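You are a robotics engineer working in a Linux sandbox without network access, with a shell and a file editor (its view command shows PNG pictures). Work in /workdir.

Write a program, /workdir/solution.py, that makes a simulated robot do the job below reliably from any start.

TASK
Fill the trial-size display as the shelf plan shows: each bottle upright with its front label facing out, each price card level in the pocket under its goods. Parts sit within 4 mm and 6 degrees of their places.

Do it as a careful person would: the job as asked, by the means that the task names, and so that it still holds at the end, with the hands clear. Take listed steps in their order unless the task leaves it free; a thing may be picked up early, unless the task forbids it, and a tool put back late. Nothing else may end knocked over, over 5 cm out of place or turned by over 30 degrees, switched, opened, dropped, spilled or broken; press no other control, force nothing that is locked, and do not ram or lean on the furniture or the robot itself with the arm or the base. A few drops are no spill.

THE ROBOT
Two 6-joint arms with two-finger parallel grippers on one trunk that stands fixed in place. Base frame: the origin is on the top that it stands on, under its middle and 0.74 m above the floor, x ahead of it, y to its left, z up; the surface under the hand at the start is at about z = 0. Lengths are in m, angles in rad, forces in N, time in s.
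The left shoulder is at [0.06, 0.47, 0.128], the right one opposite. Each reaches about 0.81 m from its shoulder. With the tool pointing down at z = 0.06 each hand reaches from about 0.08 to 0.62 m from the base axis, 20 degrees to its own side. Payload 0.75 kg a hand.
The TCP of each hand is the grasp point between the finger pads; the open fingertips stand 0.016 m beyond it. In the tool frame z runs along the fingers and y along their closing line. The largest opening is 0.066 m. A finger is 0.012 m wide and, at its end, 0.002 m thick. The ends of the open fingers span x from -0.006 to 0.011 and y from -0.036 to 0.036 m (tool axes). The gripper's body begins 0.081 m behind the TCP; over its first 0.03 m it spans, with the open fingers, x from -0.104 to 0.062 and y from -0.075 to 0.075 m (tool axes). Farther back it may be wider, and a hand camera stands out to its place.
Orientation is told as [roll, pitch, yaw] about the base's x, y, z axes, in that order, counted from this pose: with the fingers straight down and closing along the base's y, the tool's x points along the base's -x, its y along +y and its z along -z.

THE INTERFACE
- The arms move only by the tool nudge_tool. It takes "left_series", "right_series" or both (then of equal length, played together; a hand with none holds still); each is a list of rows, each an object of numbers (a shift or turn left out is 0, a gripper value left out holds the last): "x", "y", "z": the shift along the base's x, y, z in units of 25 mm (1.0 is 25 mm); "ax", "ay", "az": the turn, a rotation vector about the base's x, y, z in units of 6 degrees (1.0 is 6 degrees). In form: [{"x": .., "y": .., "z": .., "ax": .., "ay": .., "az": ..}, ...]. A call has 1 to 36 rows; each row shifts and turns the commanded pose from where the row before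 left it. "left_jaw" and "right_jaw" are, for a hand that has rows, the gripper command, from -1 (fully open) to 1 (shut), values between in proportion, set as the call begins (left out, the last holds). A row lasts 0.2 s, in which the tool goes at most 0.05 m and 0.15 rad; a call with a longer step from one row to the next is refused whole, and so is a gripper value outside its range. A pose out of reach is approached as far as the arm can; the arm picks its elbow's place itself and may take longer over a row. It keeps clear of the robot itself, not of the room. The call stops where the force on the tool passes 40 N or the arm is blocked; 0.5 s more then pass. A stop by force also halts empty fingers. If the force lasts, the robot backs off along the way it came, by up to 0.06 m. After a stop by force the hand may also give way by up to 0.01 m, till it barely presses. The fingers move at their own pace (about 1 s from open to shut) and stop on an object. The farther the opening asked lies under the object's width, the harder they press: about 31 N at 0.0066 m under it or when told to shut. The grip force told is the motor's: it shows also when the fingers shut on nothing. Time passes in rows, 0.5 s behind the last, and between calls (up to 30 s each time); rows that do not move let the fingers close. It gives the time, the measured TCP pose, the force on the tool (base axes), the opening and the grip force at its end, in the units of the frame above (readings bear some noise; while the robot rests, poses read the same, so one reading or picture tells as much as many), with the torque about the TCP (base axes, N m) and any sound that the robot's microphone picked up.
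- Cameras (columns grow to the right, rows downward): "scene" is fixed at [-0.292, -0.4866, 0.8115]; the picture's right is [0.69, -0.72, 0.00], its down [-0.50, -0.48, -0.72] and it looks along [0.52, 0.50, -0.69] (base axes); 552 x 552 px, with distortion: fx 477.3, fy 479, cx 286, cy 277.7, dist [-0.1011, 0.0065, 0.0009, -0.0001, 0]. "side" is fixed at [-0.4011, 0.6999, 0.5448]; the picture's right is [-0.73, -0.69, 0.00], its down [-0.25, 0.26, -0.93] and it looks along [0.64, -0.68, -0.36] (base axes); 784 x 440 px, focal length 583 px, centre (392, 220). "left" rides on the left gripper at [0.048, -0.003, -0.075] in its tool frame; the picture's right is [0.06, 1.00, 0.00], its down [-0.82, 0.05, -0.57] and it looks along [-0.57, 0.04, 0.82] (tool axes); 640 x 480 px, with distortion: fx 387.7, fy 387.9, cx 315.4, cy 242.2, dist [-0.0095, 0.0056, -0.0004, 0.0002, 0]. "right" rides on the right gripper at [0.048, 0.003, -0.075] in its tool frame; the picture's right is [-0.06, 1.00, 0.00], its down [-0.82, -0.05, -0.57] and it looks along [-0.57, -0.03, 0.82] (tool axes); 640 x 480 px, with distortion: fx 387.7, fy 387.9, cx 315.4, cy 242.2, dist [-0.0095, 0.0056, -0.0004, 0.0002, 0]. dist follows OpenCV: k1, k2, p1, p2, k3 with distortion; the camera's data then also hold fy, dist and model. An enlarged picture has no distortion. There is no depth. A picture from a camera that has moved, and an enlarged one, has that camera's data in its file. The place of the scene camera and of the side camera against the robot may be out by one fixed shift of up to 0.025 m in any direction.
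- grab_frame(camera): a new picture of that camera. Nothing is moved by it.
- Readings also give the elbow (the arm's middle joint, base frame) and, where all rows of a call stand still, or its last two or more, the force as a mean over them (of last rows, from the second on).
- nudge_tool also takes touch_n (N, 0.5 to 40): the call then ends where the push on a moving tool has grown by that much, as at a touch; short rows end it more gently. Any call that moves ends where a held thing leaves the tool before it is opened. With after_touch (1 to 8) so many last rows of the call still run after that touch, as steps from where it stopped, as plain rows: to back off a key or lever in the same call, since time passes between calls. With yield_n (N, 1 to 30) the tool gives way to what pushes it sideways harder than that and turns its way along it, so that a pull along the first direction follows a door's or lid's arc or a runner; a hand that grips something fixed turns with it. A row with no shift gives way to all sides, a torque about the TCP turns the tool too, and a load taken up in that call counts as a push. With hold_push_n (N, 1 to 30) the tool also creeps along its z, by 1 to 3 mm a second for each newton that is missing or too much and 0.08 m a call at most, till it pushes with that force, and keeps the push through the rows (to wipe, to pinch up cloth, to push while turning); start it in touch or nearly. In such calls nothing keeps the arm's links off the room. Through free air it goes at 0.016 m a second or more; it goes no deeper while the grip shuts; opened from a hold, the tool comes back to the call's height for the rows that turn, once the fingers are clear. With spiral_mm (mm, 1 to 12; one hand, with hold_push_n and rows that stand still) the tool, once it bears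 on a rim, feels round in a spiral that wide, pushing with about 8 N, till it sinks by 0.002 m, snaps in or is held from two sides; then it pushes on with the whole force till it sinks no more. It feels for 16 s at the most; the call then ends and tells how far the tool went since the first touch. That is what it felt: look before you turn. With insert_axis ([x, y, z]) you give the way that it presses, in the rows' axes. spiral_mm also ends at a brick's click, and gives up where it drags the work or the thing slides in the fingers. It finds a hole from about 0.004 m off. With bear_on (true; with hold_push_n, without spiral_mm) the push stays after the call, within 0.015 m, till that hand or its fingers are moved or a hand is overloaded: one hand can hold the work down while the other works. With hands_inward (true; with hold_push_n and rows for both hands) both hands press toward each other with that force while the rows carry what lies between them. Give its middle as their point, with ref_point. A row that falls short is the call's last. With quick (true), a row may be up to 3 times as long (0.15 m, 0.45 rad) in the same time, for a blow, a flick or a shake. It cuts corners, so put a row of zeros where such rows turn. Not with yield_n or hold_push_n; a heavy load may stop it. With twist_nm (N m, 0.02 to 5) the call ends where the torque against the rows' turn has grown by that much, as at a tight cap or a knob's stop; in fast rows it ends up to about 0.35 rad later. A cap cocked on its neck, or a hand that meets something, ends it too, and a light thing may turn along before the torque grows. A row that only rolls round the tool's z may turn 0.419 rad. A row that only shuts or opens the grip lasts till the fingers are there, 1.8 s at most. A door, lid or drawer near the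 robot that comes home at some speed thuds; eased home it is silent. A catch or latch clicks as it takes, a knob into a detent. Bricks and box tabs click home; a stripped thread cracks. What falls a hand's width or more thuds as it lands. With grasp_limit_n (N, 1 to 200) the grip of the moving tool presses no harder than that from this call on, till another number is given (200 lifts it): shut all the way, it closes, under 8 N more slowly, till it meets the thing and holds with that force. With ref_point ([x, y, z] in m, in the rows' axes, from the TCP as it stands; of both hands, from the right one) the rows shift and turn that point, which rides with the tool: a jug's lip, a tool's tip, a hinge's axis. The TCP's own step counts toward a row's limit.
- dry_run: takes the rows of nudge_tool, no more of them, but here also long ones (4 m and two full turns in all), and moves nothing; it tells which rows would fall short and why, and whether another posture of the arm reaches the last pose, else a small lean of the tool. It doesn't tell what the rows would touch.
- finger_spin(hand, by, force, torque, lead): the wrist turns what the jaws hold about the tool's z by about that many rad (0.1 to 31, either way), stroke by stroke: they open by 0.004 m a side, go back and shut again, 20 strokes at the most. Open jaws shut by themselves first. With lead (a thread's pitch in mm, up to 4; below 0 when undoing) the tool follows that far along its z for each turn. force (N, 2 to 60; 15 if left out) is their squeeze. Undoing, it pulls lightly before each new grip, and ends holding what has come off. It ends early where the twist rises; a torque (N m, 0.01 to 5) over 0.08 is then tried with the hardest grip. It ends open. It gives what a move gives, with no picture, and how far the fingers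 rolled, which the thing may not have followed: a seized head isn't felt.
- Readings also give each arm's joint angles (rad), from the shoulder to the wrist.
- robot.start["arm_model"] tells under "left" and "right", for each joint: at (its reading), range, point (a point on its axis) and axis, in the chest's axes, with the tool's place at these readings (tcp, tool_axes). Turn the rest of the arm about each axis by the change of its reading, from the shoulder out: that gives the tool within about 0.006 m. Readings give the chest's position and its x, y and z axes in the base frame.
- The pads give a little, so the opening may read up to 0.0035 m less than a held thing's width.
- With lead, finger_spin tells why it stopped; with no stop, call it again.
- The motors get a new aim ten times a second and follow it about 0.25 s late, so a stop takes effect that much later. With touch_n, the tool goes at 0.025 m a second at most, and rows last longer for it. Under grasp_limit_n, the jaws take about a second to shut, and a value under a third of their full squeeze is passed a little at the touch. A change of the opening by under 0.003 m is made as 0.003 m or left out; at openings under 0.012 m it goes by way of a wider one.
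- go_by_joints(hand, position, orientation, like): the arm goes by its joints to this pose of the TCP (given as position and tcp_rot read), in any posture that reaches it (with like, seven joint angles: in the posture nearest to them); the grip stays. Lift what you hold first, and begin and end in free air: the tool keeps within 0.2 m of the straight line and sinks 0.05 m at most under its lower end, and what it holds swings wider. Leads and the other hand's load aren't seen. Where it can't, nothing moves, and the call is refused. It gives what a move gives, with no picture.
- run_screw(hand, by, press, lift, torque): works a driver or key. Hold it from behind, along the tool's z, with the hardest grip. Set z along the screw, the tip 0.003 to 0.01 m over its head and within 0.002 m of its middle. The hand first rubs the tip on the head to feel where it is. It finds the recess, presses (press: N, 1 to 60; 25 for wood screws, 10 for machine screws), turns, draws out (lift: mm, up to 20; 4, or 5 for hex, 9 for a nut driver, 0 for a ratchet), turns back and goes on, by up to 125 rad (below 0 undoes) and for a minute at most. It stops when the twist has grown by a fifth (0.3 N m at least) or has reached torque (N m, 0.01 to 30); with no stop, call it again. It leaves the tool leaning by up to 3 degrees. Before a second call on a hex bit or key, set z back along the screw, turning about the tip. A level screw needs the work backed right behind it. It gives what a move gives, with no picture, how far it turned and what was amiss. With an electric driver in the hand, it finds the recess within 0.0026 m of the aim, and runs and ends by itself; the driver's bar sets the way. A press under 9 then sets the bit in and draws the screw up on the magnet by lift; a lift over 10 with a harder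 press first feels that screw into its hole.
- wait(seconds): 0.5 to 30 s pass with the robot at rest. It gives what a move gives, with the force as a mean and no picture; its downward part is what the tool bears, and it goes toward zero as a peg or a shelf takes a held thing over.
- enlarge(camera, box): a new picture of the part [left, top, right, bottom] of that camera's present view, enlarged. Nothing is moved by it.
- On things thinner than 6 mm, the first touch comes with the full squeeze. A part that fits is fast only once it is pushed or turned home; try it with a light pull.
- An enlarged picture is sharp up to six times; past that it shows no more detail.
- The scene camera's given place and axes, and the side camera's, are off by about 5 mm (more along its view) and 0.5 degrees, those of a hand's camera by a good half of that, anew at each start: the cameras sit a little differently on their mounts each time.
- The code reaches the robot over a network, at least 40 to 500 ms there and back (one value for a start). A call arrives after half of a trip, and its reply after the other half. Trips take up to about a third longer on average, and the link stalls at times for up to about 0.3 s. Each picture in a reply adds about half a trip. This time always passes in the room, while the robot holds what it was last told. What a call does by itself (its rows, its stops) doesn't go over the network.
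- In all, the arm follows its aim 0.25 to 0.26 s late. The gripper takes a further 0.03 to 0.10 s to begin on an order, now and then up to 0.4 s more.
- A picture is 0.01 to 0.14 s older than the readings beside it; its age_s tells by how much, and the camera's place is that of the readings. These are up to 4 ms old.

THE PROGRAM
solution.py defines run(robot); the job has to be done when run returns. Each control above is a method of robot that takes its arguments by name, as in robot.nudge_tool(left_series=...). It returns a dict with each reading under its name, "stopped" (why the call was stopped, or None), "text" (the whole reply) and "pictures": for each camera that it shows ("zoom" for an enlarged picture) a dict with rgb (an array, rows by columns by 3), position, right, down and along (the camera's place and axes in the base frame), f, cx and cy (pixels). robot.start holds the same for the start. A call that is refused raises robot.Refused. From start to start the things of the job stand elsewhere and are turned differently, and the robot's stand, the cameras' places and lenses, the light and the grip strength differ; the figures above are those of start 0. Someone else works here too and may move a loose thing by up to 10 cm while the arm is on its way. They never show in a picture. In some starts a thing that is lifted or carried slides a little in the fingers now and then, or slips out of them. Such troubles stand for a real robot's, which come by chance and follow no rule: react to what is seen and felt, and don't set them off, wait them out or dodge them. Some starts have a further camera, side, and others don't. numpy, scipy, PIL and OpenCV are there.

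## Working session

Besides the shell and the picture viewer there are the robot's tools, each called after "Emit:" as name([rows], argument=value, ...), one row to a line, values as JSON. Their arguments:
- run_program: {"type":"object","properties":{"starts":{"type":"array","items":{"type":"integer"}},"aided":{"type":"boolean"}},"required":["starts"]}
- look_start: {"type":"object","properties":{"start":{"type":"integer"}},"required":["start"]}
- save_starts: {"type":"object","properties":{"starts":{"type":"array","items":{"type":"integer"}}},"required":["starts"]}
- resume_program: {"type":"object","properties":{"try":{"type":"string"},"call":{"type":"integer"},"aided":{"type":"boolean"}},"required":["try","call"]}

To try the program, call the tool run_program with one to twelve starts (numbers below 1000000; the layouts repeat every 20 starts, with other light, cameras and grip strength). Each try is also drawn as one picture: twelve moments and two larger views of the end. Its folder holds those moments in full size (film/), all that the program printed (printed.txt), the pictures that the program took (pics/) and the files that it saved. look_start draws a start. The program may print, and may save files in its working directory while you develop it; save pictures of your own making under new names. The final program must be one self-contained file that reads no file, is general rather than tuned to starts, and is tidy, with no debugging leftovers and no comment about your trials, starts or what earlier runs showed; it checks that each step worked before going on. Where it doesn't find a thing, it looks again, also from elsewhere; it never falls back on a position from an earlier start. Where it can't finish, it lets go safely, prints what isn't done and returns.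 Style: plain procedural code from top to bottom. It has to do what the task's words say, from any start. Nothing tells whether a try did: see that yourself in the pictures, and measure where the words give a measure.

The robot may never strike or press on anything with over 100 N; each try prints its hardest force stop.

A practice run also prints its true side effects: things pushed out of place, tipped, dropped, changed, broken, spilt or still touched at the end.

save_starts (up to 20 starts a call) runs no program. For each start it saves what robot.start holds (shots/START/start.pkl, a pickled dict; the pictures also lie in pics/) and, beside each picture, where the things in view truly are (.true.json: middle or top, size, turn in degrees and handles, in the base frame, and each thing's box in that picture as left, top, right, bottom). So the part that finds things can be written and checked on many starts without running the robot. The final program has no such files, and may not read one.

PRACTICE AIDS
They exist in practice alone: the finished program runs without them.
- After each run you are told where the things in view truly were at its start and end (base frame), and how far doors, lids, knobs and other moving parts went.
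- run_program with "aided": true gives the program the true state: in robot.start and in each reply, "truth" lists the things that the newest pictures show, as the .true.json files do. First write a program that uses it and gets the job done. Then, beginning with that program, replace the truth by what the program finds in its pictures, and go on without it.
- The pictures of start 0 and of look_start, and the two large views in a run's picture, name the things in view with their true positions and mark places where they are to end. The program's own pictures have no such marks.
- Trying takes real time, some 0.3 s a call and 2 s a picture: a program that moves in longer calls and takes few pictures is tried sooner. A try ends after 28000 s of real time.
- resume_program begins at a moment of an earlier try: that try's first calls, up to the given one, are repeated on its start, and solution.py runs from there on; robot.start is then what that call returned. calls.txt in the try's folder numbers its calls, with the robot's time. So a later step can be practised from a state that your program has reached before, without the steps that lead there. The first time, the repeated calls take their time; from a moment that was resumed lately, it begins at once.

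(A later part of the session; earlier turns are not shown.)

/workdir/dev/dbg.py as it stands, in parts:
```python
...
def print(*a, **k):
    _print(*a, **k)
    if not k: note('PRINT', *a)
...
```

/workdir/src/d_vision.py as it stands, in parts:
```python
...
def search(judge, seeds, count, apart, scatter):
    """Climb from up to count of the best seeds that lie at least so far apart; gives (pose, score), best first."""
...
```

Emit:
run_program(starts=[160,163,165,167,171,174,175,179,196,197], aided=true)

```text
start 160: the program ran to its end; ended at 1873 s after 1031 calls; force stops 0; side effects: none; picture: runs/027_start160/film.png
truly, at the start (base frame, m): trial floor cleaner bottle middle [0.073, -0.242, 0.073], turned 119.0 degrees; trial floor cleaner bottle middle [0.37, 0.285, 0.073], turned 94.0 degrees; trial floor cleaner price card middle [0.202, -0.066, 0.031], turned -90.0 degrees; trial disinfectant bottle middle [0.191, 0.272, 0.066], turned 12.0 degrees; trial disinfectant bottle middle [0.458, -0.311, 0.066], turned 177.0 degrees; trial disinfectant price card middle [0.202, 0.118, 0.031], turned -90.0 degrees; trial toilet cleaner bottle middle [0.369, -0.335, 0.075], turned -107.0 degrees; trial toilet cleaner bottle middle [0.3, 0.245, 0.075], turned -74.0 degrees; trial toilet cleaner price card middle [0.202, -0.158, 0.031], turned -90.0 degrees; trial bathroom cleaner bottle middle [0.238, -0.175, 0.073], turned 91.0 degrees; trial bathroom cleaner bottle middle [0.471, 0.286, 0.073], turned -152.0 degrees; trial bathroom cleaner price card middle [0.202, 0.026, 0.031], turned -90.0 degrees; lavender tester bottle middle [0.3, -0.455, 0.046], turned -78.0 degrees; sandal tester bottle middle [0.22, -0.455, 0.046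], turned -82.0 degrees; lime tester bottle middle [0.38, -0.455, 0.046], turned -110.0 degrees; orange spray cap middle [0.295, -0.53, 0.013], turned -90.0 degrees
truly, at the end (base frame, m): trial floor cleaner bottle middle [0.329, 0.115, 0.115], turned -90.0 degrees; trial floor cleaner bottle middle [0.398, 0.115, 0.145], turned -90.0 degrees; trial floor cleaner price card middle [0.281, 0.114, 0.038], turned -90.0 degrees; trial disinfectant bottle middle [0.398, 0.025, 0.138], turned -90.0 degrees; trial disinfectant bottle middle [0.327, 0.025, 0.108], turned -90.0 degrees; trial disinfectant price card middle [0.28, 0.026, 0.038], turned -90.0 degrees; trial toilet cleaner bottle middle [0.398, -0.065, 0.147], turned -90.0 degrees; trial toilet cleaner bottle middle [0.331, -0.066, 0.117], turned -90.0 degrees; trial toilet cleaner price card middle [0.281, -0.064, 0.038], turned -90.0 degrees; trial bathroom cleaner bottle middle [0.398, -0.155, 0.145], turned -89.0 degrees; trial bathroom cleaner bottle middle [0.33, -0.155, 0.115], turned -90.0 degrees; trial bathroom cleaner price card middle [0.281, -0.155, 0.038], turned -90.0 degrees; sandal tester bottle middle [0.22, -0.455, 0.046], turned -82.0 degrees; green spray cap middle [0.235, -0.53, 0.013], turned -90.0 degrees; lavender tester bottle middle [0.3, -0.455, 0.046], turned -78.0 degrees; orange spray cap middle [0.295, -0.53, 0.013], turned -90.0 degrees
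pick: the disinfectant bottle is not where it was
Recovering from a mishap with the disinfectant bottle.
pick: the toilet cleaner bottle is not where it was
Recovering from a mishap with the toilet cleaner bottle.
mem 336 cpu 167 pics 315 calls 1031 time 1872.6

start 163: the program ran to its end; ended at 1580 s after 888 calls; force stops 0; side effects: none; picture: runs/027_start163/film.png
truly, at the start (base frame, m): trial floor cleaner bottle middle [0.21, -0.209, 0.073], turned -57.0 degrees; trial floor cleaner bottle middle [0.386, 0.381, 0.073], turned 141.0 degrees; trial floor cleaner price card middle [0.202, 0.034, 0.031], turned -90.0 degrees; trial disinfectant bottle middle [0.078, 0.223, 0.066], turned 68.0 degrees; trial disinfectant bottle middle [0.498, -0.204, 0.066], turned 174.0 degrees; trial disinfectant price card middle [0.202, 0.218, 0.031], turned -90.0 degrees; trial toilet cleaner bottle middle [0.368, -0.222, 0.075], turned -134.0 degrees; trial toilet cleaner bottle middle [0.283, 0.34, 0.075], turned -95.0 degrees; trial toilet cleaner price card middle [0.202, -0.058, 0.031], turned -90.0 degrees; trial bathroom cleaner bottle middle [0.246, -0.114, 0.073], turned 74.0 degrees; trial bathroom cleaner bottle middle [0.471, 0.371, 0.073], turned -157.0 degrees; trial bathroom cleaner price card middle [0.202, 0.126, 0.031], turned -90.0 degrees; lime tester bottle middle [0.38, -0.355, 0.046], turned -110.0 degrees; lavender tester bottle middle [0.3, -0.355, 0.046], turned -78.0 degrees; purple spray cap middle [0.355, -0.43, 0.013], turned -90.0 degrees; sandal tester bottle middle [0.22, -0.355, 0.046], turned -82.0 degrees
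truly, at the end (base frame, m): trial floor cleaner bottle middle [0.329, 0.214, 0.115], turned -90.0 degrees; trial floor cleaner bottle middle [0.398, 0.215, 0.145], turned -90.0 degrees; trial floor cleaner price card middle [0.281, 0.216, 0.038], turned -90.0 degrees; trial disinfectant bottle middle [0.398, 0.125, 0.138], turned -91.0 degrees; trial disinfectant bottle middle [0.328, 0.126, 0.108], turned -90.0 degrees; trial disinfectant price card middle [0.28, 0.124, 0.038], turned -90.0 degrees; trial toilet cleaner bottle middle [0.33, 0.034, 0.117], turned -90.0 degrees; trial toilet cleaner bottle middle [0.398, 0.035, 0.147], turned -90.0 degrees; trial toilet cleaner price card middle [0.28, 0.035, 0.038], turned -90.0 degrees; trial bathroom cleaner bottle middle [0.395, -0.055, 0.145], turned -91.0 degrees; trial bathroom cleaner bottle middle [0.329, -0.057, 0.115], turned -90.0 degrees; trial bathroom cleaner price card middle [0.28, -0.056, 0.038], turned -90.0 degrees; tester card middle [0.201, -0.61, 0.033], turned -90.0 degrees; sandal tester bottle middle [0.22, -0.355, 0.046], turned -82.0 degrees; green spray cap middle [0.235, -0.43, 0.013], turned -90.0 degrees; orange spray cap middle [0.295, -0.43, 0.013], turned -90.0 degrees
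pick: the floor cleaner bottle is not where it was
Recovering from a mishap with the floor cleaner bottle.
pick: the disinfectant bottle is not where it was
Recovering from a mishap with the disinfectant bottle.
pick: the bathroom cleaner bottle is not where it was
Recovering from a mishap with the bathroom cleaner bottle.
mem 327 cpu 136 pics 265 calls 888 time 1579.6

start 165: the program ran to its end; ended at 3290 s after 1402 calls; force stops 2, the hardest at 41 N; side effects: none; picture: runs/027_start165/film.png
truly, at the start (base frame, m): trial floor cleaner bottle middle [0.266, -0.212, 0.073], turned -68.0 degrees; trial floor cleaner bottle middle [0.382, 0.424, 0.073], turned -113.0 degrees; trial floor cleaner price card middle [0.202, 0.084, 0.031], turned -90.0 degrees; trial disinfectant bottle middle [0.224, 0.352, 0.023], turned 18.0 degrees; trial disinfectant bottle middle [0.481, -0.186, 0.066], turned 179.0 degrees; trial disinfectant price card middle [0.202, 0.268, 0.031], turned -90.0 degrees; trial toilet cleaner bottle middle [0.391, -0.091, 0.075], turned -109.0 degrees; trial toilet cleaner bottle middle [0.285, 0.387, 0.075], turned -91.0 degrees; trial toilet cleaner price card middle [0.202, -0.008, 0.031], turned -90.0 degrees; trial bathroom cleaner bottle middle [0.322, -0.11, 0.073], turned -6.0 degrees; trial bathroom cleaner bottle middle [0.471, 0.42, 0.073], turned -14.0 degrees; trial bathroom cleaner price card middle [0.202, 0.176, 0.031], turned -90.0 degrees; lavender tester bottle middle [0.3, -0.305, 0.046], turned -78.0 degrees; lime tester bottle middle [0.38, -0.305, 0.046], turned -110.0 degrees; sandal tester bottle middle [0.22, -0.305, 0.046], turned -82.0 degrees; shelf plan middle [0.571, 0.137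, 0.133], turned -80.0 degrees
truly, at the end (base frame, m): trial floor cleaner bottle middle [0.331, 0.265, 0.115], turned -90.0 degrees; trial floor cleaner bottle middle [0.398, 0.264, 0.145], turned -91.0 degrees; trial floor cleaner price card middle [0.281, 0.264, 0.038], turned -90.0 degrees; trial disinfectant bottle middle [0.398, 0.174, 0.138], turned -91.0 degrees; trial disinfectant bottle middle [0.329, 0.175, 0.108], turned -91.0 degrees; trial disinfectant price card middle [0.28, 0.174, 0.038], turned -90.0 degrees; trial toilet cleaner bottle middle [0.331, 0.085, 0.117], turned -90.0 degrees; trial toilet cleaner bottle middle [0.399, 0.084, 0.147], turned -92.0 degrees; trial toilet cleaner price card middle [0.281, 0.085, 0.038], turned -90.0 degrees; trial bathroom cleaner bottle middle [0.397, -0.004, 0.145], turned -90.0 degrees; trial bathroom cleaner bottle middle [0.331, -0.005, 0.115], turned -90.0 degrees; trial bathroom cleaner price card middle [0.28, -0.005, 0.038], turned -90.0 degrees; tester card middle [0.201, -0.56, 0.033], turned -90.0 degrees; green spray cap middle [0.235, -0.38, 0.013], turned -90.0 degrees; sandal tester bottle middle [0.22, -0.305, 0.046], turned -82.0 degrees; orange spray cap middle [0.295, -0.38, 0.013], turned -90.0 degrees
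pick: the disinfectant bottle is not to be seen where it was
Recovering from a mishap with the disinfectant bottle.
pick: out of the right arm's reach
Recovering from a mishap with the toilet cleaner bottle.
deliver: the right arm stopped: stopped in row 7 (right hand): the force on the tool passed its limit at 40 N (the read
deliver: the right arm stopped: stopped in row 7 (right hand): the force on the tool passed its limit at 41 N (the read
pick: the toilet cleaner bottle is not where it was
Recovering from a mishap with the toilet cleaner bottle.
mem 367 cpu 520 pics 391 calls 1402 time 3289.2

start 167: the program ran to its end; ended at 1912 s after 1019 calls; force stops 0; side effects: none; picture: runs/027_start167/film.png
truly, at the start (base frame, m): trial floor cleaner bottle middle [0.166, -0.202, 0.073], turned -82.0 degrees; trial floor cleaner bottle middle [0.361, 0.336, 0.073], turned 104.0 degrees; trial floor cleaner price card middle [0.202, 0.034, 0.031], turned -90.0 degrees; trial disinfectant bottle middle [0.251, 0.22, 0.066], turned 42.0 degrees; trial disinfectant bottle middle [0.459, -0.224, 0.066], turned 165.0 degrees; trial disinfectant price card middle [0.202, 0.218, 0.031], turned -90.0 degrees; trial toilet cleaner bottle middle [0.374, -0.206, 0.075], turned -146.0 degrees; trial toilet cleaner bottle middle [0.284, 0.368, 0.075], turned -81.0 degrees; trial toilet cleaner price card middle [0.202, -0.058, 0.031], turned -90.0 degrees; trial bathroom cleaner bottle middle [0.244, -0.193, 0.073], turned 83.0 degrees; trial bathroom cleaner bottle middle [0.486, 0.391, 0.073], turned -154.0 degrees; trial bathroom cleaner price card middle [0.202, 0.126, 0.031], turned -90.0 degrees; lavender tester bottle middle [0.3, -0.355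, 0.046], turned -78.0 degrees; lime tester bottle middle [0.38, -0.355, 0.046], turned -110.0 degrees; sandal tester bottle middle [0.22, -0.355, 0.046], turned -82.0 degrees; orange spray cap middle [0.295, -0.43, 0.013], turned -90.0 degrees
truly, at the end (base frame, m): trial floor cleaner bottle middle [0.329, 0.214, 0.115], turned -90.0 degrees; trial floor cleaner bottle middle [0.397, 0.215, 0.145], turned -91.0 degrees; trial floor cleaner price card middle [0.28, 0.215, 0.038], turned -90.0 degrees; trial disinfectant bottle middle [0.398, 0.124, 0.138], turned -91.0 degrees; trial disinfectant bottle middle [0.329, 0.125, 0.108], turned -90.0 degrees; trial disinfectant price card middle [0.28, 0.124, 0.038], turned -90.0 degrees; trial toilet cleaner bottle middle [0.331, 0.035, 0.117], turned -90.0 degrees; trial toilet cleaner bottle middle [0.398, 0.034, 0.147], turned -91.0 degrees; trial toilet cleaner price card middle [0.28, 0.035, 0.038], turned -90.0 degrees; trial bathroom cleaner bottle middle [0.397, -0.054, 0.145], turned -90.0 degrees; trial bathroom cleaner bottle middle [0.329, -0.055, 0.115], turned -90.0 degrees; trial bathroom cleaner price card middle [0.281, -0.055, 0.038], turned -90.0 degrees; tester card middle [0.201, -0.61, 0.033], turned -90.0 degrees; sandal tester bottle middle [0.22, -0.355, 0.046], turned -82.0 degrees; green spray cap middle [0.235, -0.43, 0.013], turned -90.0 degrees; orange spray cap middle [0.295, -0.43, 0.013], turned -90.0 degrees
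pick: the floor cleaner bottle is not where it was
Recovering from a mishap with the floor cleaner bottle.
pick: the disinfectant bottle is not where it was
Recovering from a mishap with the disinfectant bottle.
pick: the disinfectant bottle is not to be seen where it was
Recovering from a mishap with the disinfectant bottle.
mem 332 cpu 140 pics 320 calls 1019 time 1911.7

start 171: the program ran to its end; ended at 2080 s after 1115 calls; force stops 0; side effects: none; picture: runs/027_start171/film.png
truly, at the start (base frame, m): trial floor cleaner bottle middle [0.202, -0.206, 0.073], turned 9.0 degrees; trial floor cleaner bottle middle [0.373, 0.388, 0.073], turned 95.0 degrees; trial floor cleaner price card middle [0.202, 0.034, 0.031], turned -90.0 degrees; trial disinfectant bottle middle [0.252, 0.301, 0.066], turned 174.0 degrees; trial disinfectant bottle middle [0.484, -0.207, 0.066], turned 176.0 degrees; trial disinfectant price card middle [0.202, 0.218, 0.031], turned -90.0 degrees; trial toilet cleaner bottle middle [0.373, -0.21, 0.075], turned -104.0 degrees; trial toilet cleaner bottle middle [0.308, 0.388, 0.075], turned -74.0 degrees; trial toilet cleaner price card middle [0.202, -0.058, 0.031], turned -90.0 degrees; trial bathroom cleaner bottle middle [0.294, -0.218, 0.073], turned 85.0 degrees; trial bathroom cleaner bottle middle [0.499, 0.389, 0.073], turned -121.0 degrees; trial bathroom cleaner price card middle [0.202, 0.126, 0.031], turned -90.0 degrees; shelf plan middle [0.565, 0.08, 0.133], turned -90.0 degrees; lavender tester bottle middle [0.3, -0.355, 0.046], turned -78.0 degrees; lime tester bottle middle [0.38, -0.355, 0.046], turned -110.0 degrees; sandal tester bottle middle [0.22, -0.355, 0.046], turned -82.0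 degrees
truly, at the end (base frame, m): trial floor cleaner bottle middle [0.329, 0.214, 0.115], turned -90.0 degrees; trial floor cleaner bottle middle [0.397, 0.215, 0.145], turned -90.0 degrees; trial floor cleaner price card middle [0.281, 0.215, 0.038], turned -90.0 degrees; trial disinfectant bottle middle [0.398, 0.124, 0.138], turned -90.0 degrees; trial disinfectant bottle middle [0.327, 0.126, 0.108], turned -91.0 degrees; trial disinfectant price card middle [0.28, 0.125, 0.038], turned -90.0 degrees; trial toilet cleaner bottle middle [0.33, 0.035, 0.117], turned -90.0 degrees; trial toilet cleaner bottle middle [0.397, 0.035, 0.147], turned -90.0 degrees; trial toilet cleaner price card middle [0.281, 0.035, 0.038], turned -90.0 degrees; trial bathroom cleaner bottle middle [0.396, -0.056, 0.145], turned -89.0 degrees; trial bathroom cleaner bottle middle [0.33, -0.056, 0.115], turned -90.0 degrees; trial bathroom cleaner price card middle [0.28, -0.056, 0.038], turned -90.0 degrees; tester card middle [0.201, -0.61, 0.033], turned -90.0 degrees; sandal tester bottle middle [0.22, -0.355, 0.046], turned -82.0 degrees; green spray cap middle [0.235, -0.43, 0.013], turned -90.0 degrees; orange spray cap middle [0.295, -0.43, 0.013], turned -90.0 degrees
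pick: the floor cleaner bottle is not where it was
Recovering from a mishap with the floor cleaner bottle.
deliver: the left arm stopped: stopped in row 7 (left hand): the held thing left the tool; the commanded pose is now th
Recovering from a mishap with the floor cleaner bottle.
deliver: the floor cleaner bottle is not to be seen in the fingers
Recovering from a mishap with the floor cleaner bottle.
deliver: the floor cleaner bottle is not to be seen in the fingers
deliver: the floor cleaner bottle is not to be seen in the fingers
mem 394 cpu 185 pics 348 calls 1115 time 2079.8

start 174: the program ran to its end; ended at 1869 s after 1020 calls; force stops 0; side effects: none; picture: runs/027_start174/film.png
truly, at the start (base frame, m): trial floor cleaner bottle middle [0.19, -0.21, 0.073], turned -31.0 degrees; trial floor cleaner bottle middle [0.384, 0.349, 0.073], turned 83.0 degrees; trial floor cleaner price card middle [0.202, 0.034, 0.031], turned -90.0 degrees; trial disinfectant bottle middle [0.11, 0.232, 0.066], turned 98.0 degrees; trial disinfectant bottle middle [0.467, -0.217, 0.066], turned 176.0 degrees; trial disinfectant price card middle [0.202, 0.218, 0.031], turned -90.0 degrees; trial toilet cleaner bottle middle [0.382, -0.198, 0.075], turned 83.0 degrees; trial toilet cleaner bottle middle [0.316, 0.404, 0.075], turned -67.0 degrees; trial toilet cleaner price card middle [0.202, -0.058, 0.031], turned -90.0 degrees; trial bathroom cleaner bottle middle [0.294, -0.202, 0.073], turned 43.0 degrees; trial bathroom cleaner bottle middle [0.47, 0.355, 0.073], turned -105.0 degrees; trial bathroom cleaner price card middle [0.202, 0.126, 0.031], turned -90.0 degrees; lavender tester bottle middle [0.3, -0.355, 0.046], turned -78.0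 degrees; lime tester bottle middle [0.38, -0.355, 0.046], turned -110.0 degrees; sandal tester bottle middle [0.22, -0.355, 0.046], turned -82.0 degrees; purple spray cap middle [0.355, -0.43, 0.013], turned -90.0 degrees
truly, at the end (base frame, m): trial floor cleaner bottle middle [0.33, 0.216, 0.115], turned -90.0 degrees; trial floor cleaner bottle middle [0.399, 0.214, 0.145], turned -90.0 degrees; trial floor cleaner price card middle [0.281, 0.216, 0.038], turned -90.0 degrees; trial disinfectant bottle middle [0.397, 0.124, 0.138], turned -91.0 degrees; trial disinfectant bottle middle [0.329, 0.127, 0.108], turned -90.0 degrees; trial disinfectant price card middle [0.28, 0.124, 0.038], turned -90.0 degrees; trial toilet cleaner bottle middle [0.33, 0.036, 0.117], turned -89.0 degrees; trial toilet cleaner bottle middle [0.396, 0.035, 0.147], turned -90.0 degrees; trial toilet cleaner price card middle [0.281, 0.035, 0.038], turned -90.0 degrees; trial bathroom cleaner bottle middle [0.398, -0.055, 0.145], turned -90.0 degrees; trial bathroom cleaner bottle middle [0.33, -0.056, 0.115], turned -89.0 degrees; trial bathroom cleaner price card middle [0.28, -0.055, 0.038], turned -90.0 degrees; tester card middle [0.201, -0.61, 0.033], turned -90.0 degrees; green spray cap middle [0.235, -0.43, 0.013], turned -90.0 degrees; sandal tester bottle middle [0.22, -0.355, 0.046], turned -82.0 degrees; orange spray cap middle [0.295, -0.43, 0.013], turned -90.0 degrees
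pick: the toilet cleaner bottle is not where it was
Recovering from a mishap with the toilet cleaner bottle.
pick: the floor cleaner bottle is not where it was
Recovering from a mishap with the floor cleaner bottle.
deliver: out of the right arm's reach
Recovering from a mishap with the toilet cleaner bottle.
mem 341 cpu 168 pics 318 calls 1020 time 1869.0

start 175: the program ran to its end; ended at 1967 s after 1108 calls; force stops 0; side effects: none; picture: runs/027_start175/film.png
truly, at the start (base frame, m): trial floor cleaner bottle middle [0.227, -0.185, 0.073], turned -62.0 degrees; trial floor cleaner bottle middle [0.389, 0.366, 0.073], turned 69.0 degrees; trial floor cleaner price card middle [0.202, 0.034, 0.031], turned -90.0 degrees; trial disinfectant bottle middle [0.31, 0.423, 0.066], turned -172.0 degrees; trial disinfectant bottle middle [0.509, -0.224, 0.066], turned 106.0 degrees; trial disinfectant price card middle [0.202, 0.218, 0.031], turned -90.0 degrees; trial toilet cleaner bottle middle [0.375, -0.228, 0.075], turned -120.0 degrees; trial toilet cleaner bottle middle [0.3, 0.342, 0.075], turned -55.0 degrees; trial toilet cleaner price card middle [0.202, -0.058, 0.031], turned -90.0 degrees; trial bathroom cleaner bottle middle [0.295, -0.228, 0.073], turned 94.0 degrees; trial bathroom cleaner bottle middle [0.477, 0.372, 0.073], turned -152.0 degrees; trial bathroom cleaner price card middle [0.202, 0.126, 0.031], turned -90.0 degrees; lime tester bottle middle [0.38, -0.355, 0.046], turned -110.0 degrees; lavender tester bottle middle [0.3, -0.355, 0.046], turned -78.0 degrees; sandal tester bottle middle [0.22, -0.355, 0.046], turned -82.0 degrees; purple spray cap middle [0.355, -0.43, 0.013], turned -90.0 degrees
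truly, at the end (base frame, m): trial floor cleaner bottle middle [0.33, 0.215, 0.115], turned -90.0 degrees; trial floor cleaner bottle middle [0.396, 0.215, 0.145], turned -91.0 degrees; trial floor cleaner price card middle [0.28, 0.215, 0.038], turned -90.0 degrees; trial disinfectant bottle middle [0.397, 0.125, 0.138], turned -90.0 degrees; trial disinfectant bottle middle [0.329, 0.124, 0.108], turned -91.0 degrees; trial disinfectant price card middle [0.281, 0.125, 0.038], turned -90.0 degrees; trial toilet cleaner bottle middle [0.331, 0.035, 0.117], turned -90.0 degrees; trial toilet cleaner bottle middle [0.396, 0.033, 0.147], turned -93.0 degrees; trial toilet cleaner price card middle [0.28, 0.034, 0.038], turned -90.0 degrees; trial bathroom cleaner bottle middle [0.397, -0.054, 0.145], turned -91.0 degrees; trial bathroom cleaner bottle middle [0.328, -0.056, 0.115], turned -89.0 degrees; trial bathroom cleaner price card middle [0.28, -0.054, 0.038], turned -90.0 degrees; tester card middle [0.201, -0.61, 0.033], turned -90.0 degrees; sandal tester bottle middle [0.22, -0.355, 0.046], turned -82.0 degrees; green spray cap middle [0.235, -0.43, 0.013], turned -90.0 degrees; orange spray cap middle [0.295, -0.43, 0.013], turned -90.0 degrees
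pick: the disinfectant card is not to be seen where it was
Recovering from a mishap with the disinfectant card.
pick: the floor cleaner bottle is not where it was
Recovering from a mishap with the floor cleaner bottle.
pick: the bathroom cleaner bottle is not where it was
Recovering from a mishap with the bathroom cleaner bottle.
pick: the bathroom cleaner bottle is not where it was
Recovering from a mishap with the bathroom cleaner bottle.
mem 355 cpu 183 pics 323 calls 1108 time 1967.1

start 179: the program ran to its end; ended at 2066 s after 1041 calls; force stops 0; side effects: none; picture: runs/027_start179/film.png
truly, at the start (base frame, m): trial floor cleaner bottle middle [0.092, -0.112, 0.073], turned -34.0 degrees; trial floor cleaner bottle middle [0.384, 0.361, 0.073], turned 75.0 degrees; trial floor cleaner price card middle [0.202, 0.034, 0.031], turned -90.0 degrees; trial disinfectant bottle middle [0.099, 0.236, 0.066], turned 79.0 degrees; trial disinfectant bottle middle [0.47, -0.202, 0.066], turned -131.0 degrees; trial disinfectant price card middle [0.202, 0.218, 0.031], turned -90.0 degrees; trial toilet cleaner bottle middle [0.366, -0.207, 0.075], turned -108.0 degrees; trial toilet cleaner bottle middle [0.296, 0.329, 0.075], turned 33.0 degrees; trial toilet cleaner price card middle [0.202, -0.058, 0.031], turned -90.0 degrees; trial bathroom cleaner bottle middle [0.18, -0.158, 0.073], turned 110.0 degrees; trial bathroom cleaner bottle middle [0.458, 0.349, 0.073], turned -118.0 degrees; trial bathroom cleaner price card middle [0.202, 0.126, 0.031], turned -90.0 degrees; lavender tester bottle middle [0.3, -0.355, 0.046], turned -78.0 degrees; lime tester bottle middle [0.38, -0.355, 0.046], turned -110.0 degrees; sandal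 tester bottle middle [0.22, -0.355, 0.046], turned -82.0 degrees; shelf plan middle [0.592, 0.072, 0.133], turned -85.0 degrees
truly, at the end (base frame, m): trial floor cleaner bottle middle [0.328, 0.214, 0.115], turned -91.0 degrees; trial floor cleaner bottle middle [0.398, 0.213, 0.145], turned -91.0 degrees; trial floor cleaner price card middle [0.28, 0.214, 0.038], turned -90.0 degrees; trial disinfectant bottle middle [0.397, 0.124, 0.138], turned -91.0 degrees; trial disinfectant bottle middle [0.329, 0.125, 0.108], turned -91.0 degrees; trial disinfectant price card middle [0.281, 0.124, 0.038], turned -90.0 degrees; trial toilet cleaner bottle middle [0.331, 0.034, 0.117], turned -89.0 degrees; trial toilet cleaner bottle middle [0.398, 0.035, 0.147], turned -89.0 degrees; trial toilet cleaner price card middle [0.28, 0.034, 0.038], turned -90.0 degrees; trial bathroom cleaner bottle middle [0.398, -0.054, 0.145], turned -90.0 degrees; trial bathroom cleaner bottle middle [0.329, -0.056, 0.115], turned -90.0 degrees; trial bathroom cleaner price card middle [0.281, -0.055, 0.038], turned -90.0 degrees; tester card middle [0.201, -0.61, 0.033], turned -90.0 degrees; sandal tester bottle middle [0.22, -0.355, 0.046], turned -82.0 degrees; green spray cap middle [0.235, -0.43, 0.013], turned -90.0 degrees; orange spray cap middle [0.295, -0.43, 0.013], turned -90.0 degrees
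pick: the toilet cleaner bottle is not where it was
Recovering from a mishap with the toilet cleaner bottle.
pick: the floor cleaner bottle is not where it was
Recovering from a mishap with the floor cleaner bottle.
mem 335 cpu 174 pics 296 calls 1041 time 2065.9

start 196: the program ran to its end; ended at 2294 s after 1177 calls; force stops 0; side effects: none; picture: runs/027_start196/film.png
truly, at the start (base frame, m): trial floor cleaner bottle middle [0.127, -0.253, 0.073], turned -41.0 degrees; trial floor cleaner bottle middle [0.38, 0.245, 0.073], turned 75.0 degrees; trial floor cleaner price card middle [0.202, -0.066, 0.031], turned -90.0 degrees; trial disinfectant bottle middle [0.109, 0.161, 0.066], turned 42.0 degrees; trial disinfectant bottle middle [0.522, -0.294, 0.066], turned -156.0 degrees; trial disinfectant price card middle [0.202, 0.118, 0.031], turned -90.0 degrees; trial toilet cleaner bottle middle [0.369, -0.278, 0.075], turned -136.0 degrees; trial toilet cleaner bottle middle [0.295, 0.231, 0.075], turned 33.0 degrees; trial toilet cleaner price card middle [0.202, -0.158, 0.031], turned -90.0 degrees; trial bathroom cleaner bottle middle [0.256, -0.305, 0.073], turned 45.0 degrees; trial bathroom cleaner bottle middle [0.502, 0.28, 0.073], turned -136.0 degrees; trial bathroom cleaner price card middle [0.202, 0.026, 0.031], turned -90.0 degrees; sandal tester bottle middle [0.22, -0.455, 0.046], turned -82.0 degrees; lavender tester bottle middle [0.3, -0.455, 0.046], turned -78.0 degrees; lime tester bottle middle [0.38, -0.455, 0.046], turned -110.0 degrees; green spray cap middle [0.235, -0.53, 0.013], turned -90.0 degrees
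truly, at the end (base frame, m): trial floor cleaner bottle middle [0.328, 0.117, 0.115], turned -90.0 degrees; trial floor cleaner bottle middle [0.396, 0.115, 0.145], turned -90.0 degrees; trial floor cleaner price card middle [0.281, 0.117, 0.038], turned -90.0 degrees; trial disinfectant bottle middle [0.398, 0.025, 0.138], turned -90.0 degrees; trial disinfectant bottle middle [0.328, 0.027, 0.108], turned -89.0 degrees; trial disinfectant price card middle [0.28, 0.026, 0.038], turned -90.0 degrees; trial toilet cleaner bottle middle [0.397, -0.064, 0.147], turned -90.0 degrees; trial toilet cleaner bottle middle [0.329, -0.066, 0.117], turned -89.0 degrees; trial toilet cleaner price card middle [0.281, -0.065, 0.038], turned -90.0 degrees; trial bathroom cleaner bottle middle [0.396, -0.154, 0.145], turned -89.0 degrees; trial bathroom cleaner bottle middle [0.33, -0.154, 0.115], turned -89.0 degrees; trial bathroom cleaner price card middle [0.281, -0.155, 0.038], turned -90.0 degrees; sandal tester bottle middle [0.22, -0.455, 0.046], turned -82.0 degrees; green spray cap middle [0.235, -0.53, 0.013], turned -90.0 degrees; lavender tester bottle middle [0.3, -0.455, 0.046], turned -78.0 degrees; orange spray cap middle [0.295, -0.53, 0.013], turned -90.0 degrees
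pick: the toilet cleaner bottle is not where it was
Recovering from a mishap with the toilet cleaner bottle.
pick: the bathroom cleaner bottle is not where it was
Recovering from a mishap with the bathroom cleaner bottle.
mem 376 cpu 203 pics 347 calls 1177 time 2293.5

start 197: the program ran to its end; ended at 2080 s after 1166 calls; force stops 0; side effects: none; picture: runs/027_start197/film.png
truly, at the start (base frame, m): trial floor cleaner bottle middle [0.145, -0.008, 0.073], turned -59.0 degrees; trial floor cleaner bottle middle [0.389, 0.417, 0.073], turned -126.0 degrees; trial floor cleaner price card middle [0.202, 0.134, 0.031], turned -90.0 degrees; trial disinfectant bottle middle [0.23, 0.439, 0.023], turned 151.0 degrees; trial disinfectant bottle middle [0.541, -0.087, 0.066], turned 97.0 degrees; trial disinfectant price card middle [0.202, 0.318, 0.031], turned -90.0 degrees; trial toilet cleaner bottle middle [0.37, -0.131, 0.075], turned -106.0 degrees; trial toilet cleaner bottle middle [0.307, 0.452, 0.075], turned 100.0 degrees; trial toilet cleaner price card middle [0.202, 0.042, 0.031], turned -90.0 degrees; trial bathroom cleaner bottle middle [0.278, -0.041, 0.073], turned 103.0 degrees; trial bathroom cleaner bottle middle [0.499, 0.476, 0.073], turned -136.0 degrees; trial bathroom cleaner price card middle [0.202, 0.226, 0.031], turned -90.0 degrees; shelf plan middle [0.56, 0.184, 0.133], turned -95.0 degrees; tester card middle [0.201, -0.51, 0.033], turned -90.0 degrees; tester leaflet middle [0.534, -0.51, 0.133], turned -90.0 degrees; orange spray cap middle [0.295, -0.33, 0.013], turned -90.0 degrees
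truly, at the end (base frame, m): trial floor cleaner bottle middle [0.33, 0.315, 0.115], turned -91.0 degrees; trial floor cleaner bottle middle [0.398, 0.315, 0.145], turned -90.0 degrees; trial floor cleaner price card middle [0.281, 0.315, 0.038], turned -90.0 degrees; trial disinfectant bottle middle [0.398, 0.224, 0.138], turned -90.0 degrees; trial disinfectant bottle middle [0.328, 0.223, 0.108], turned -91.0 degrees; trial disinfectant price card middle [0.281, 0.225, 0.038], turned -90.0 degrees; trial toilet cleaner bottle middle [0.331, 0.135, 0.117], turned -90.0 degrees; trial toilet cleaner bottle middle [0.398, 0.133, 0.147], turned -91.0 degrees; trial toilet cleaner price card middle [0.28, 0.134, 0.038], turned -90.0 degrees; trial bathroom cleaner bottle middle [0.33, 0.045, 0.115], turned -90.0 degrees; trial bathroom cleaner bottle middle [0.398, 0.045, 0.145], turned -90.0 degrees; trial bathroom cleaner price card middle [0.28, 0.044, 0.038], turned -90.0 degrees; tester card middle [0.201, -0.51, 0.033], turned -90.0 degrees; green spray cap middle [0.235, -0.33, 0.013], turned -90.0 degrees; orange spray cap middle [0.295, -0.33, 0.013], turned -90.0 degrees; sandal tester bottle middle [0.22, -0.255, 0.046], turned -82.0 degrees
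pick: the left arm stopped: out of reach
Recovering from a mishap with the disinfectant bottle.
pick: the left arm stopped: out of reach
Recovering from a mishap with the disinfectant bottle.
pick: the disinfectant bottle is not to be seen in the fingers
Recovering from a mishap with the disinfectant bottle.
pick: the floor cleaner bottle is not where it was
Recovering from a mishap with the floor cleaner bottle.
pick: the disinfectant bottle is not where it was
Recovering from a mishap with the disinfectant bottle.
mem 351 cpu 246 pics 375 calls 1166 time 2079.8
```

```bash
cd /workdir; grep -n "PRINT\|FAULT\|CARRY" runs/027_start165/log.txt | cut -c1-190 | sed 's/cleaner //; s/  */ /g'
```

```text
30:289 CARRY call 70 disinfectant card left cost 2.6 thick 1 [208.9 271.9 3.5] -> [286.5 179.1 11.3] az 90 pitch -0 cpu 0.8
58:448 CARRY call 139 toilet card right cost 2.8 thick 1 [209.9 -4.6 3.2] -> [287.1 89.1 11.3] az 90 pitch 15 cpu 1.6
103:797 CARRY call 251 disinfectant bottle right cost 9.1 thick 45 [ 491.5 -171. 3.2] -> [120. 15.5 0. ] az 135 pitch 60 cpu 4.1
108:832 PRINT pick: the disinfectant bottle is not to be seen where it was
109:832 PRINT Recovering from a mishap with the disinfectant bottle.
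147:1257 CARRY call 355 bathroom card left cost 3.3 thick 1 [209.3 179.9 3.3] -> [287.6 -0.9 11.3] az 90 pitch -7 cpu 2.4
176:1414 CARRY call 430 toilet bottle left cost 0.9 thick 22 [289.2 390.9 -1.2] -> [402.9 89.7 71.2] az -45 pitch 7 cpu 1.9
207:1553 CARRY call 511 floor card left cost 3.4 thick 1 [209.4 87.8 3.2] -> [286. 269.1 11.3] az 90 pitch -7 cpu 2.4
228:1672 CARRY call 570 disinfectant bottle right cost 3.4 thick 23 [ 490.1 -182.1 -0. ] -> [150. -14.5 0. ] az 120 pitch 7 cpu 4.0
247:1777 FAULT shift bathroom bottle [ 329.4 -106.7 0.3] [ 270. -104.5 0. ]
248:1777 CARRY call 624 disinfectant bottle left cost 13.0 thick 45 [207.4 418.4 22.1] -> [120. 135.5 0. ] az -15 pitch 75 cpu 1.8
274:1904 CARRY call 681 bathroom bottle right cost 2.1 thick 24 [ 329.9 -105.5 -0.7] -> [403.4 -0.3 71.2] az 60 pitch 22 cpu 0.3
295:2008 CARRY call 736 toilet bottle right cost 10.6 thick 22 [380.4 -80.7 18.7] -> [334.9 89.4 41. ] az 0 pitch 75 cpu 0.2
304:2056 PRINT pick: out of the right arm's reach
305:2056 PRINT Recovering from a mishap with the toilet bottle.
310:2112 PRINT deliver: the right arm stopped: stopped in row 7 (right hand): the force on the tool passed its limit at 40 N (the read
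315:2157 PRINT deliver: the right arm stopped: stopped in row 7 (right hand): the force on the tool passed its limit at 41 N (the read
329:2237 CARRY call 833 floor bottle left cost 0.7 thick 24 [386.7 428.7 0.5] -> [401.8 269.7 71.2] az 15 pitch 7 cpu 2.3
350:2337 CARRY call 888 disinfectant bottle left cost 0.8 thick 23 [119.5 134.5 -1.3] -> [402.3 179.7 71.2] az -60 pitch 7 cpu 0.1
375:2473 CARRY call 950 floor bottle right cost 3.6 thick 24 [ 273.4 -209.5 0.1] -> [120. 75.5 0. ] az 75 pitch 7 cpu 2.3
394:2560 CARRY call 996 disinfectant bottle left cost 0.8 thick 23 [150.6 -14.6 -0.9] -> [334.3 179.4 41. ] az 0 pitch 7 cpu 0.0
427:2730 CARRY call 1088 bathroom bottle left cost 1.4 thick 24 [474.8 424.5 0.4] -> [335.4 -0.6 41. ] az -45 pitch 15 cpu 0.0
462:2913 CARRY call 1197 floor bottle left cost 0.7 thick 24 [120.1 74.2 -0.8] -> [333.8 269.3 41. ] az 0 pitch 7 cpu 0.0
495:3061 FAULT shift toilet bottle [ 222.2 -105.3 -0.8] [ 315. -134.5 0. ]
496:3061 CARRY call 1288 toilet bottle right cost 3.2 thick 22 [ 315. -134.5 0. ] -> [334.9 89.4 41. ] az 45 pitch 30 cpu 0.0
501:3085 PRINT pick: the toilet bottle is not where it was
502:3085 PRINT Recovering from a mishap with the toilet bottle.
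508:3116 CARRY call 1314 toilet bottle left cost 2.0 thick 22 [ 222.9 -105.2 -1.2] -> [334.9 89.4 41. ] az -45 pitch 22 cpu 0.0
529:3233 NO CARRY
557:3289 PRINT mem 367 cpu 520 pics 391 calls 1402 time 3289.2
```

```bash
cd /workdir && cat > dev/err.py <<'E'
import re,sys,numpy as np
rows=[]
for f in sys.argv[1:]:
    for l in open(f+'/log.txt'):
        m=re.search(r'FINAL (\w+).* (\d) tries (\d+) miss (\S+) \[([^\]]*)\] \(([^)]*)\)',l)
        if m:
            e=np.array(m[5].split(),float); z,yaw,tilt=map(float,m[6].split(','))
            rows.append((np.hypot(*e),abs(yaw),tilt,f[-8:],m[1],m[2],m[3],m[4],e))
a=np.array([r[:3] for r in rows]); print(len(a),'pct 50/90/99/max',np.percentile(a,[50,90,99,100],axis=0).T.round(1))
for r in sorted(rows,key=lambda r:-r[0])[:6]: print(r)
E
python3 dev/err.py runs/026_*; python3 dev/err.py runs/027_*
```

```text
120 pct 50/90/99/max [[1.  1.3 2.3 2.6]
 [0.  1.  2.  2. ]
 [0.  1.1 2.  3. ]]
(np.float64(2.6248809496813372), 1.0, 0.0, 'start176', 'disinfectant', '2', '2', '0.51', array([1.7, 2. ]))
(np.float64(2.3853720883753127), 2.0, 0.0, 'start193', 'disinfectant', '2', '2', '0.44', array([-1.3, -2. ]))
(np.float64(2.0223748416156684), 0.0, 0.0, 'start169', 'disinfectant', '2', '1', '0.21', array([-0.3,  2. ]))
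(np.float64(2.0223748416156684), 0.0, 0.0, 'start177', 'floor', '1', '1', '0.32', array([-0.3, -2. ]))
(np.float64(2.0223748416156684), 1.0, 0.0, 'start182', 'disinfectant', '2', '1', '0.37', array([-0.3,  2. ]))
(np.float64(2.0223748416156684), 0.0, 0.0, 'start182', 'bathroom', '2', '2', '0.41', array([-0.3,  2. ]))
120 pct 50/90/99/max [[1.  2.  2.4 2.5]
 [0.  1.  1.8 3. ]
 [0.  1.  2.  2. ]]
(np.float64(2.5079872407968904), 1.0, 0.0, 'start171', 'disinfectant', '2', '1', '0.53', array([-2.3,  1. ]))
(np.float64(2.3853720883753127), 3.0, 0.0, 'start175', 'toilet', '1', '1', '0.43', array([-1.3, -2. ]))
(np.float64(2.3853720883753127), 0.0, 0.0, 'start196', 'floor', '2', '1', '0.40', array([-1.3,  2. ]))
(np.float64(2.3853720883753127), 1.0, 0.0, 'start196', 'disinfectant', '2', '1', '0.53', array([-1.3,  2. ]))
(np.float64(2.3853720883753127), 1.0, 0.0, 'start197', 'disinfectant', '2', '3', '0.54', array([-1.3, -2. ]))
(np.float64(2.3), 0.0, 0.0, 'start160', 'disinfectant', '2', '1', '0.43', array([-2.3,  0. ]))
```

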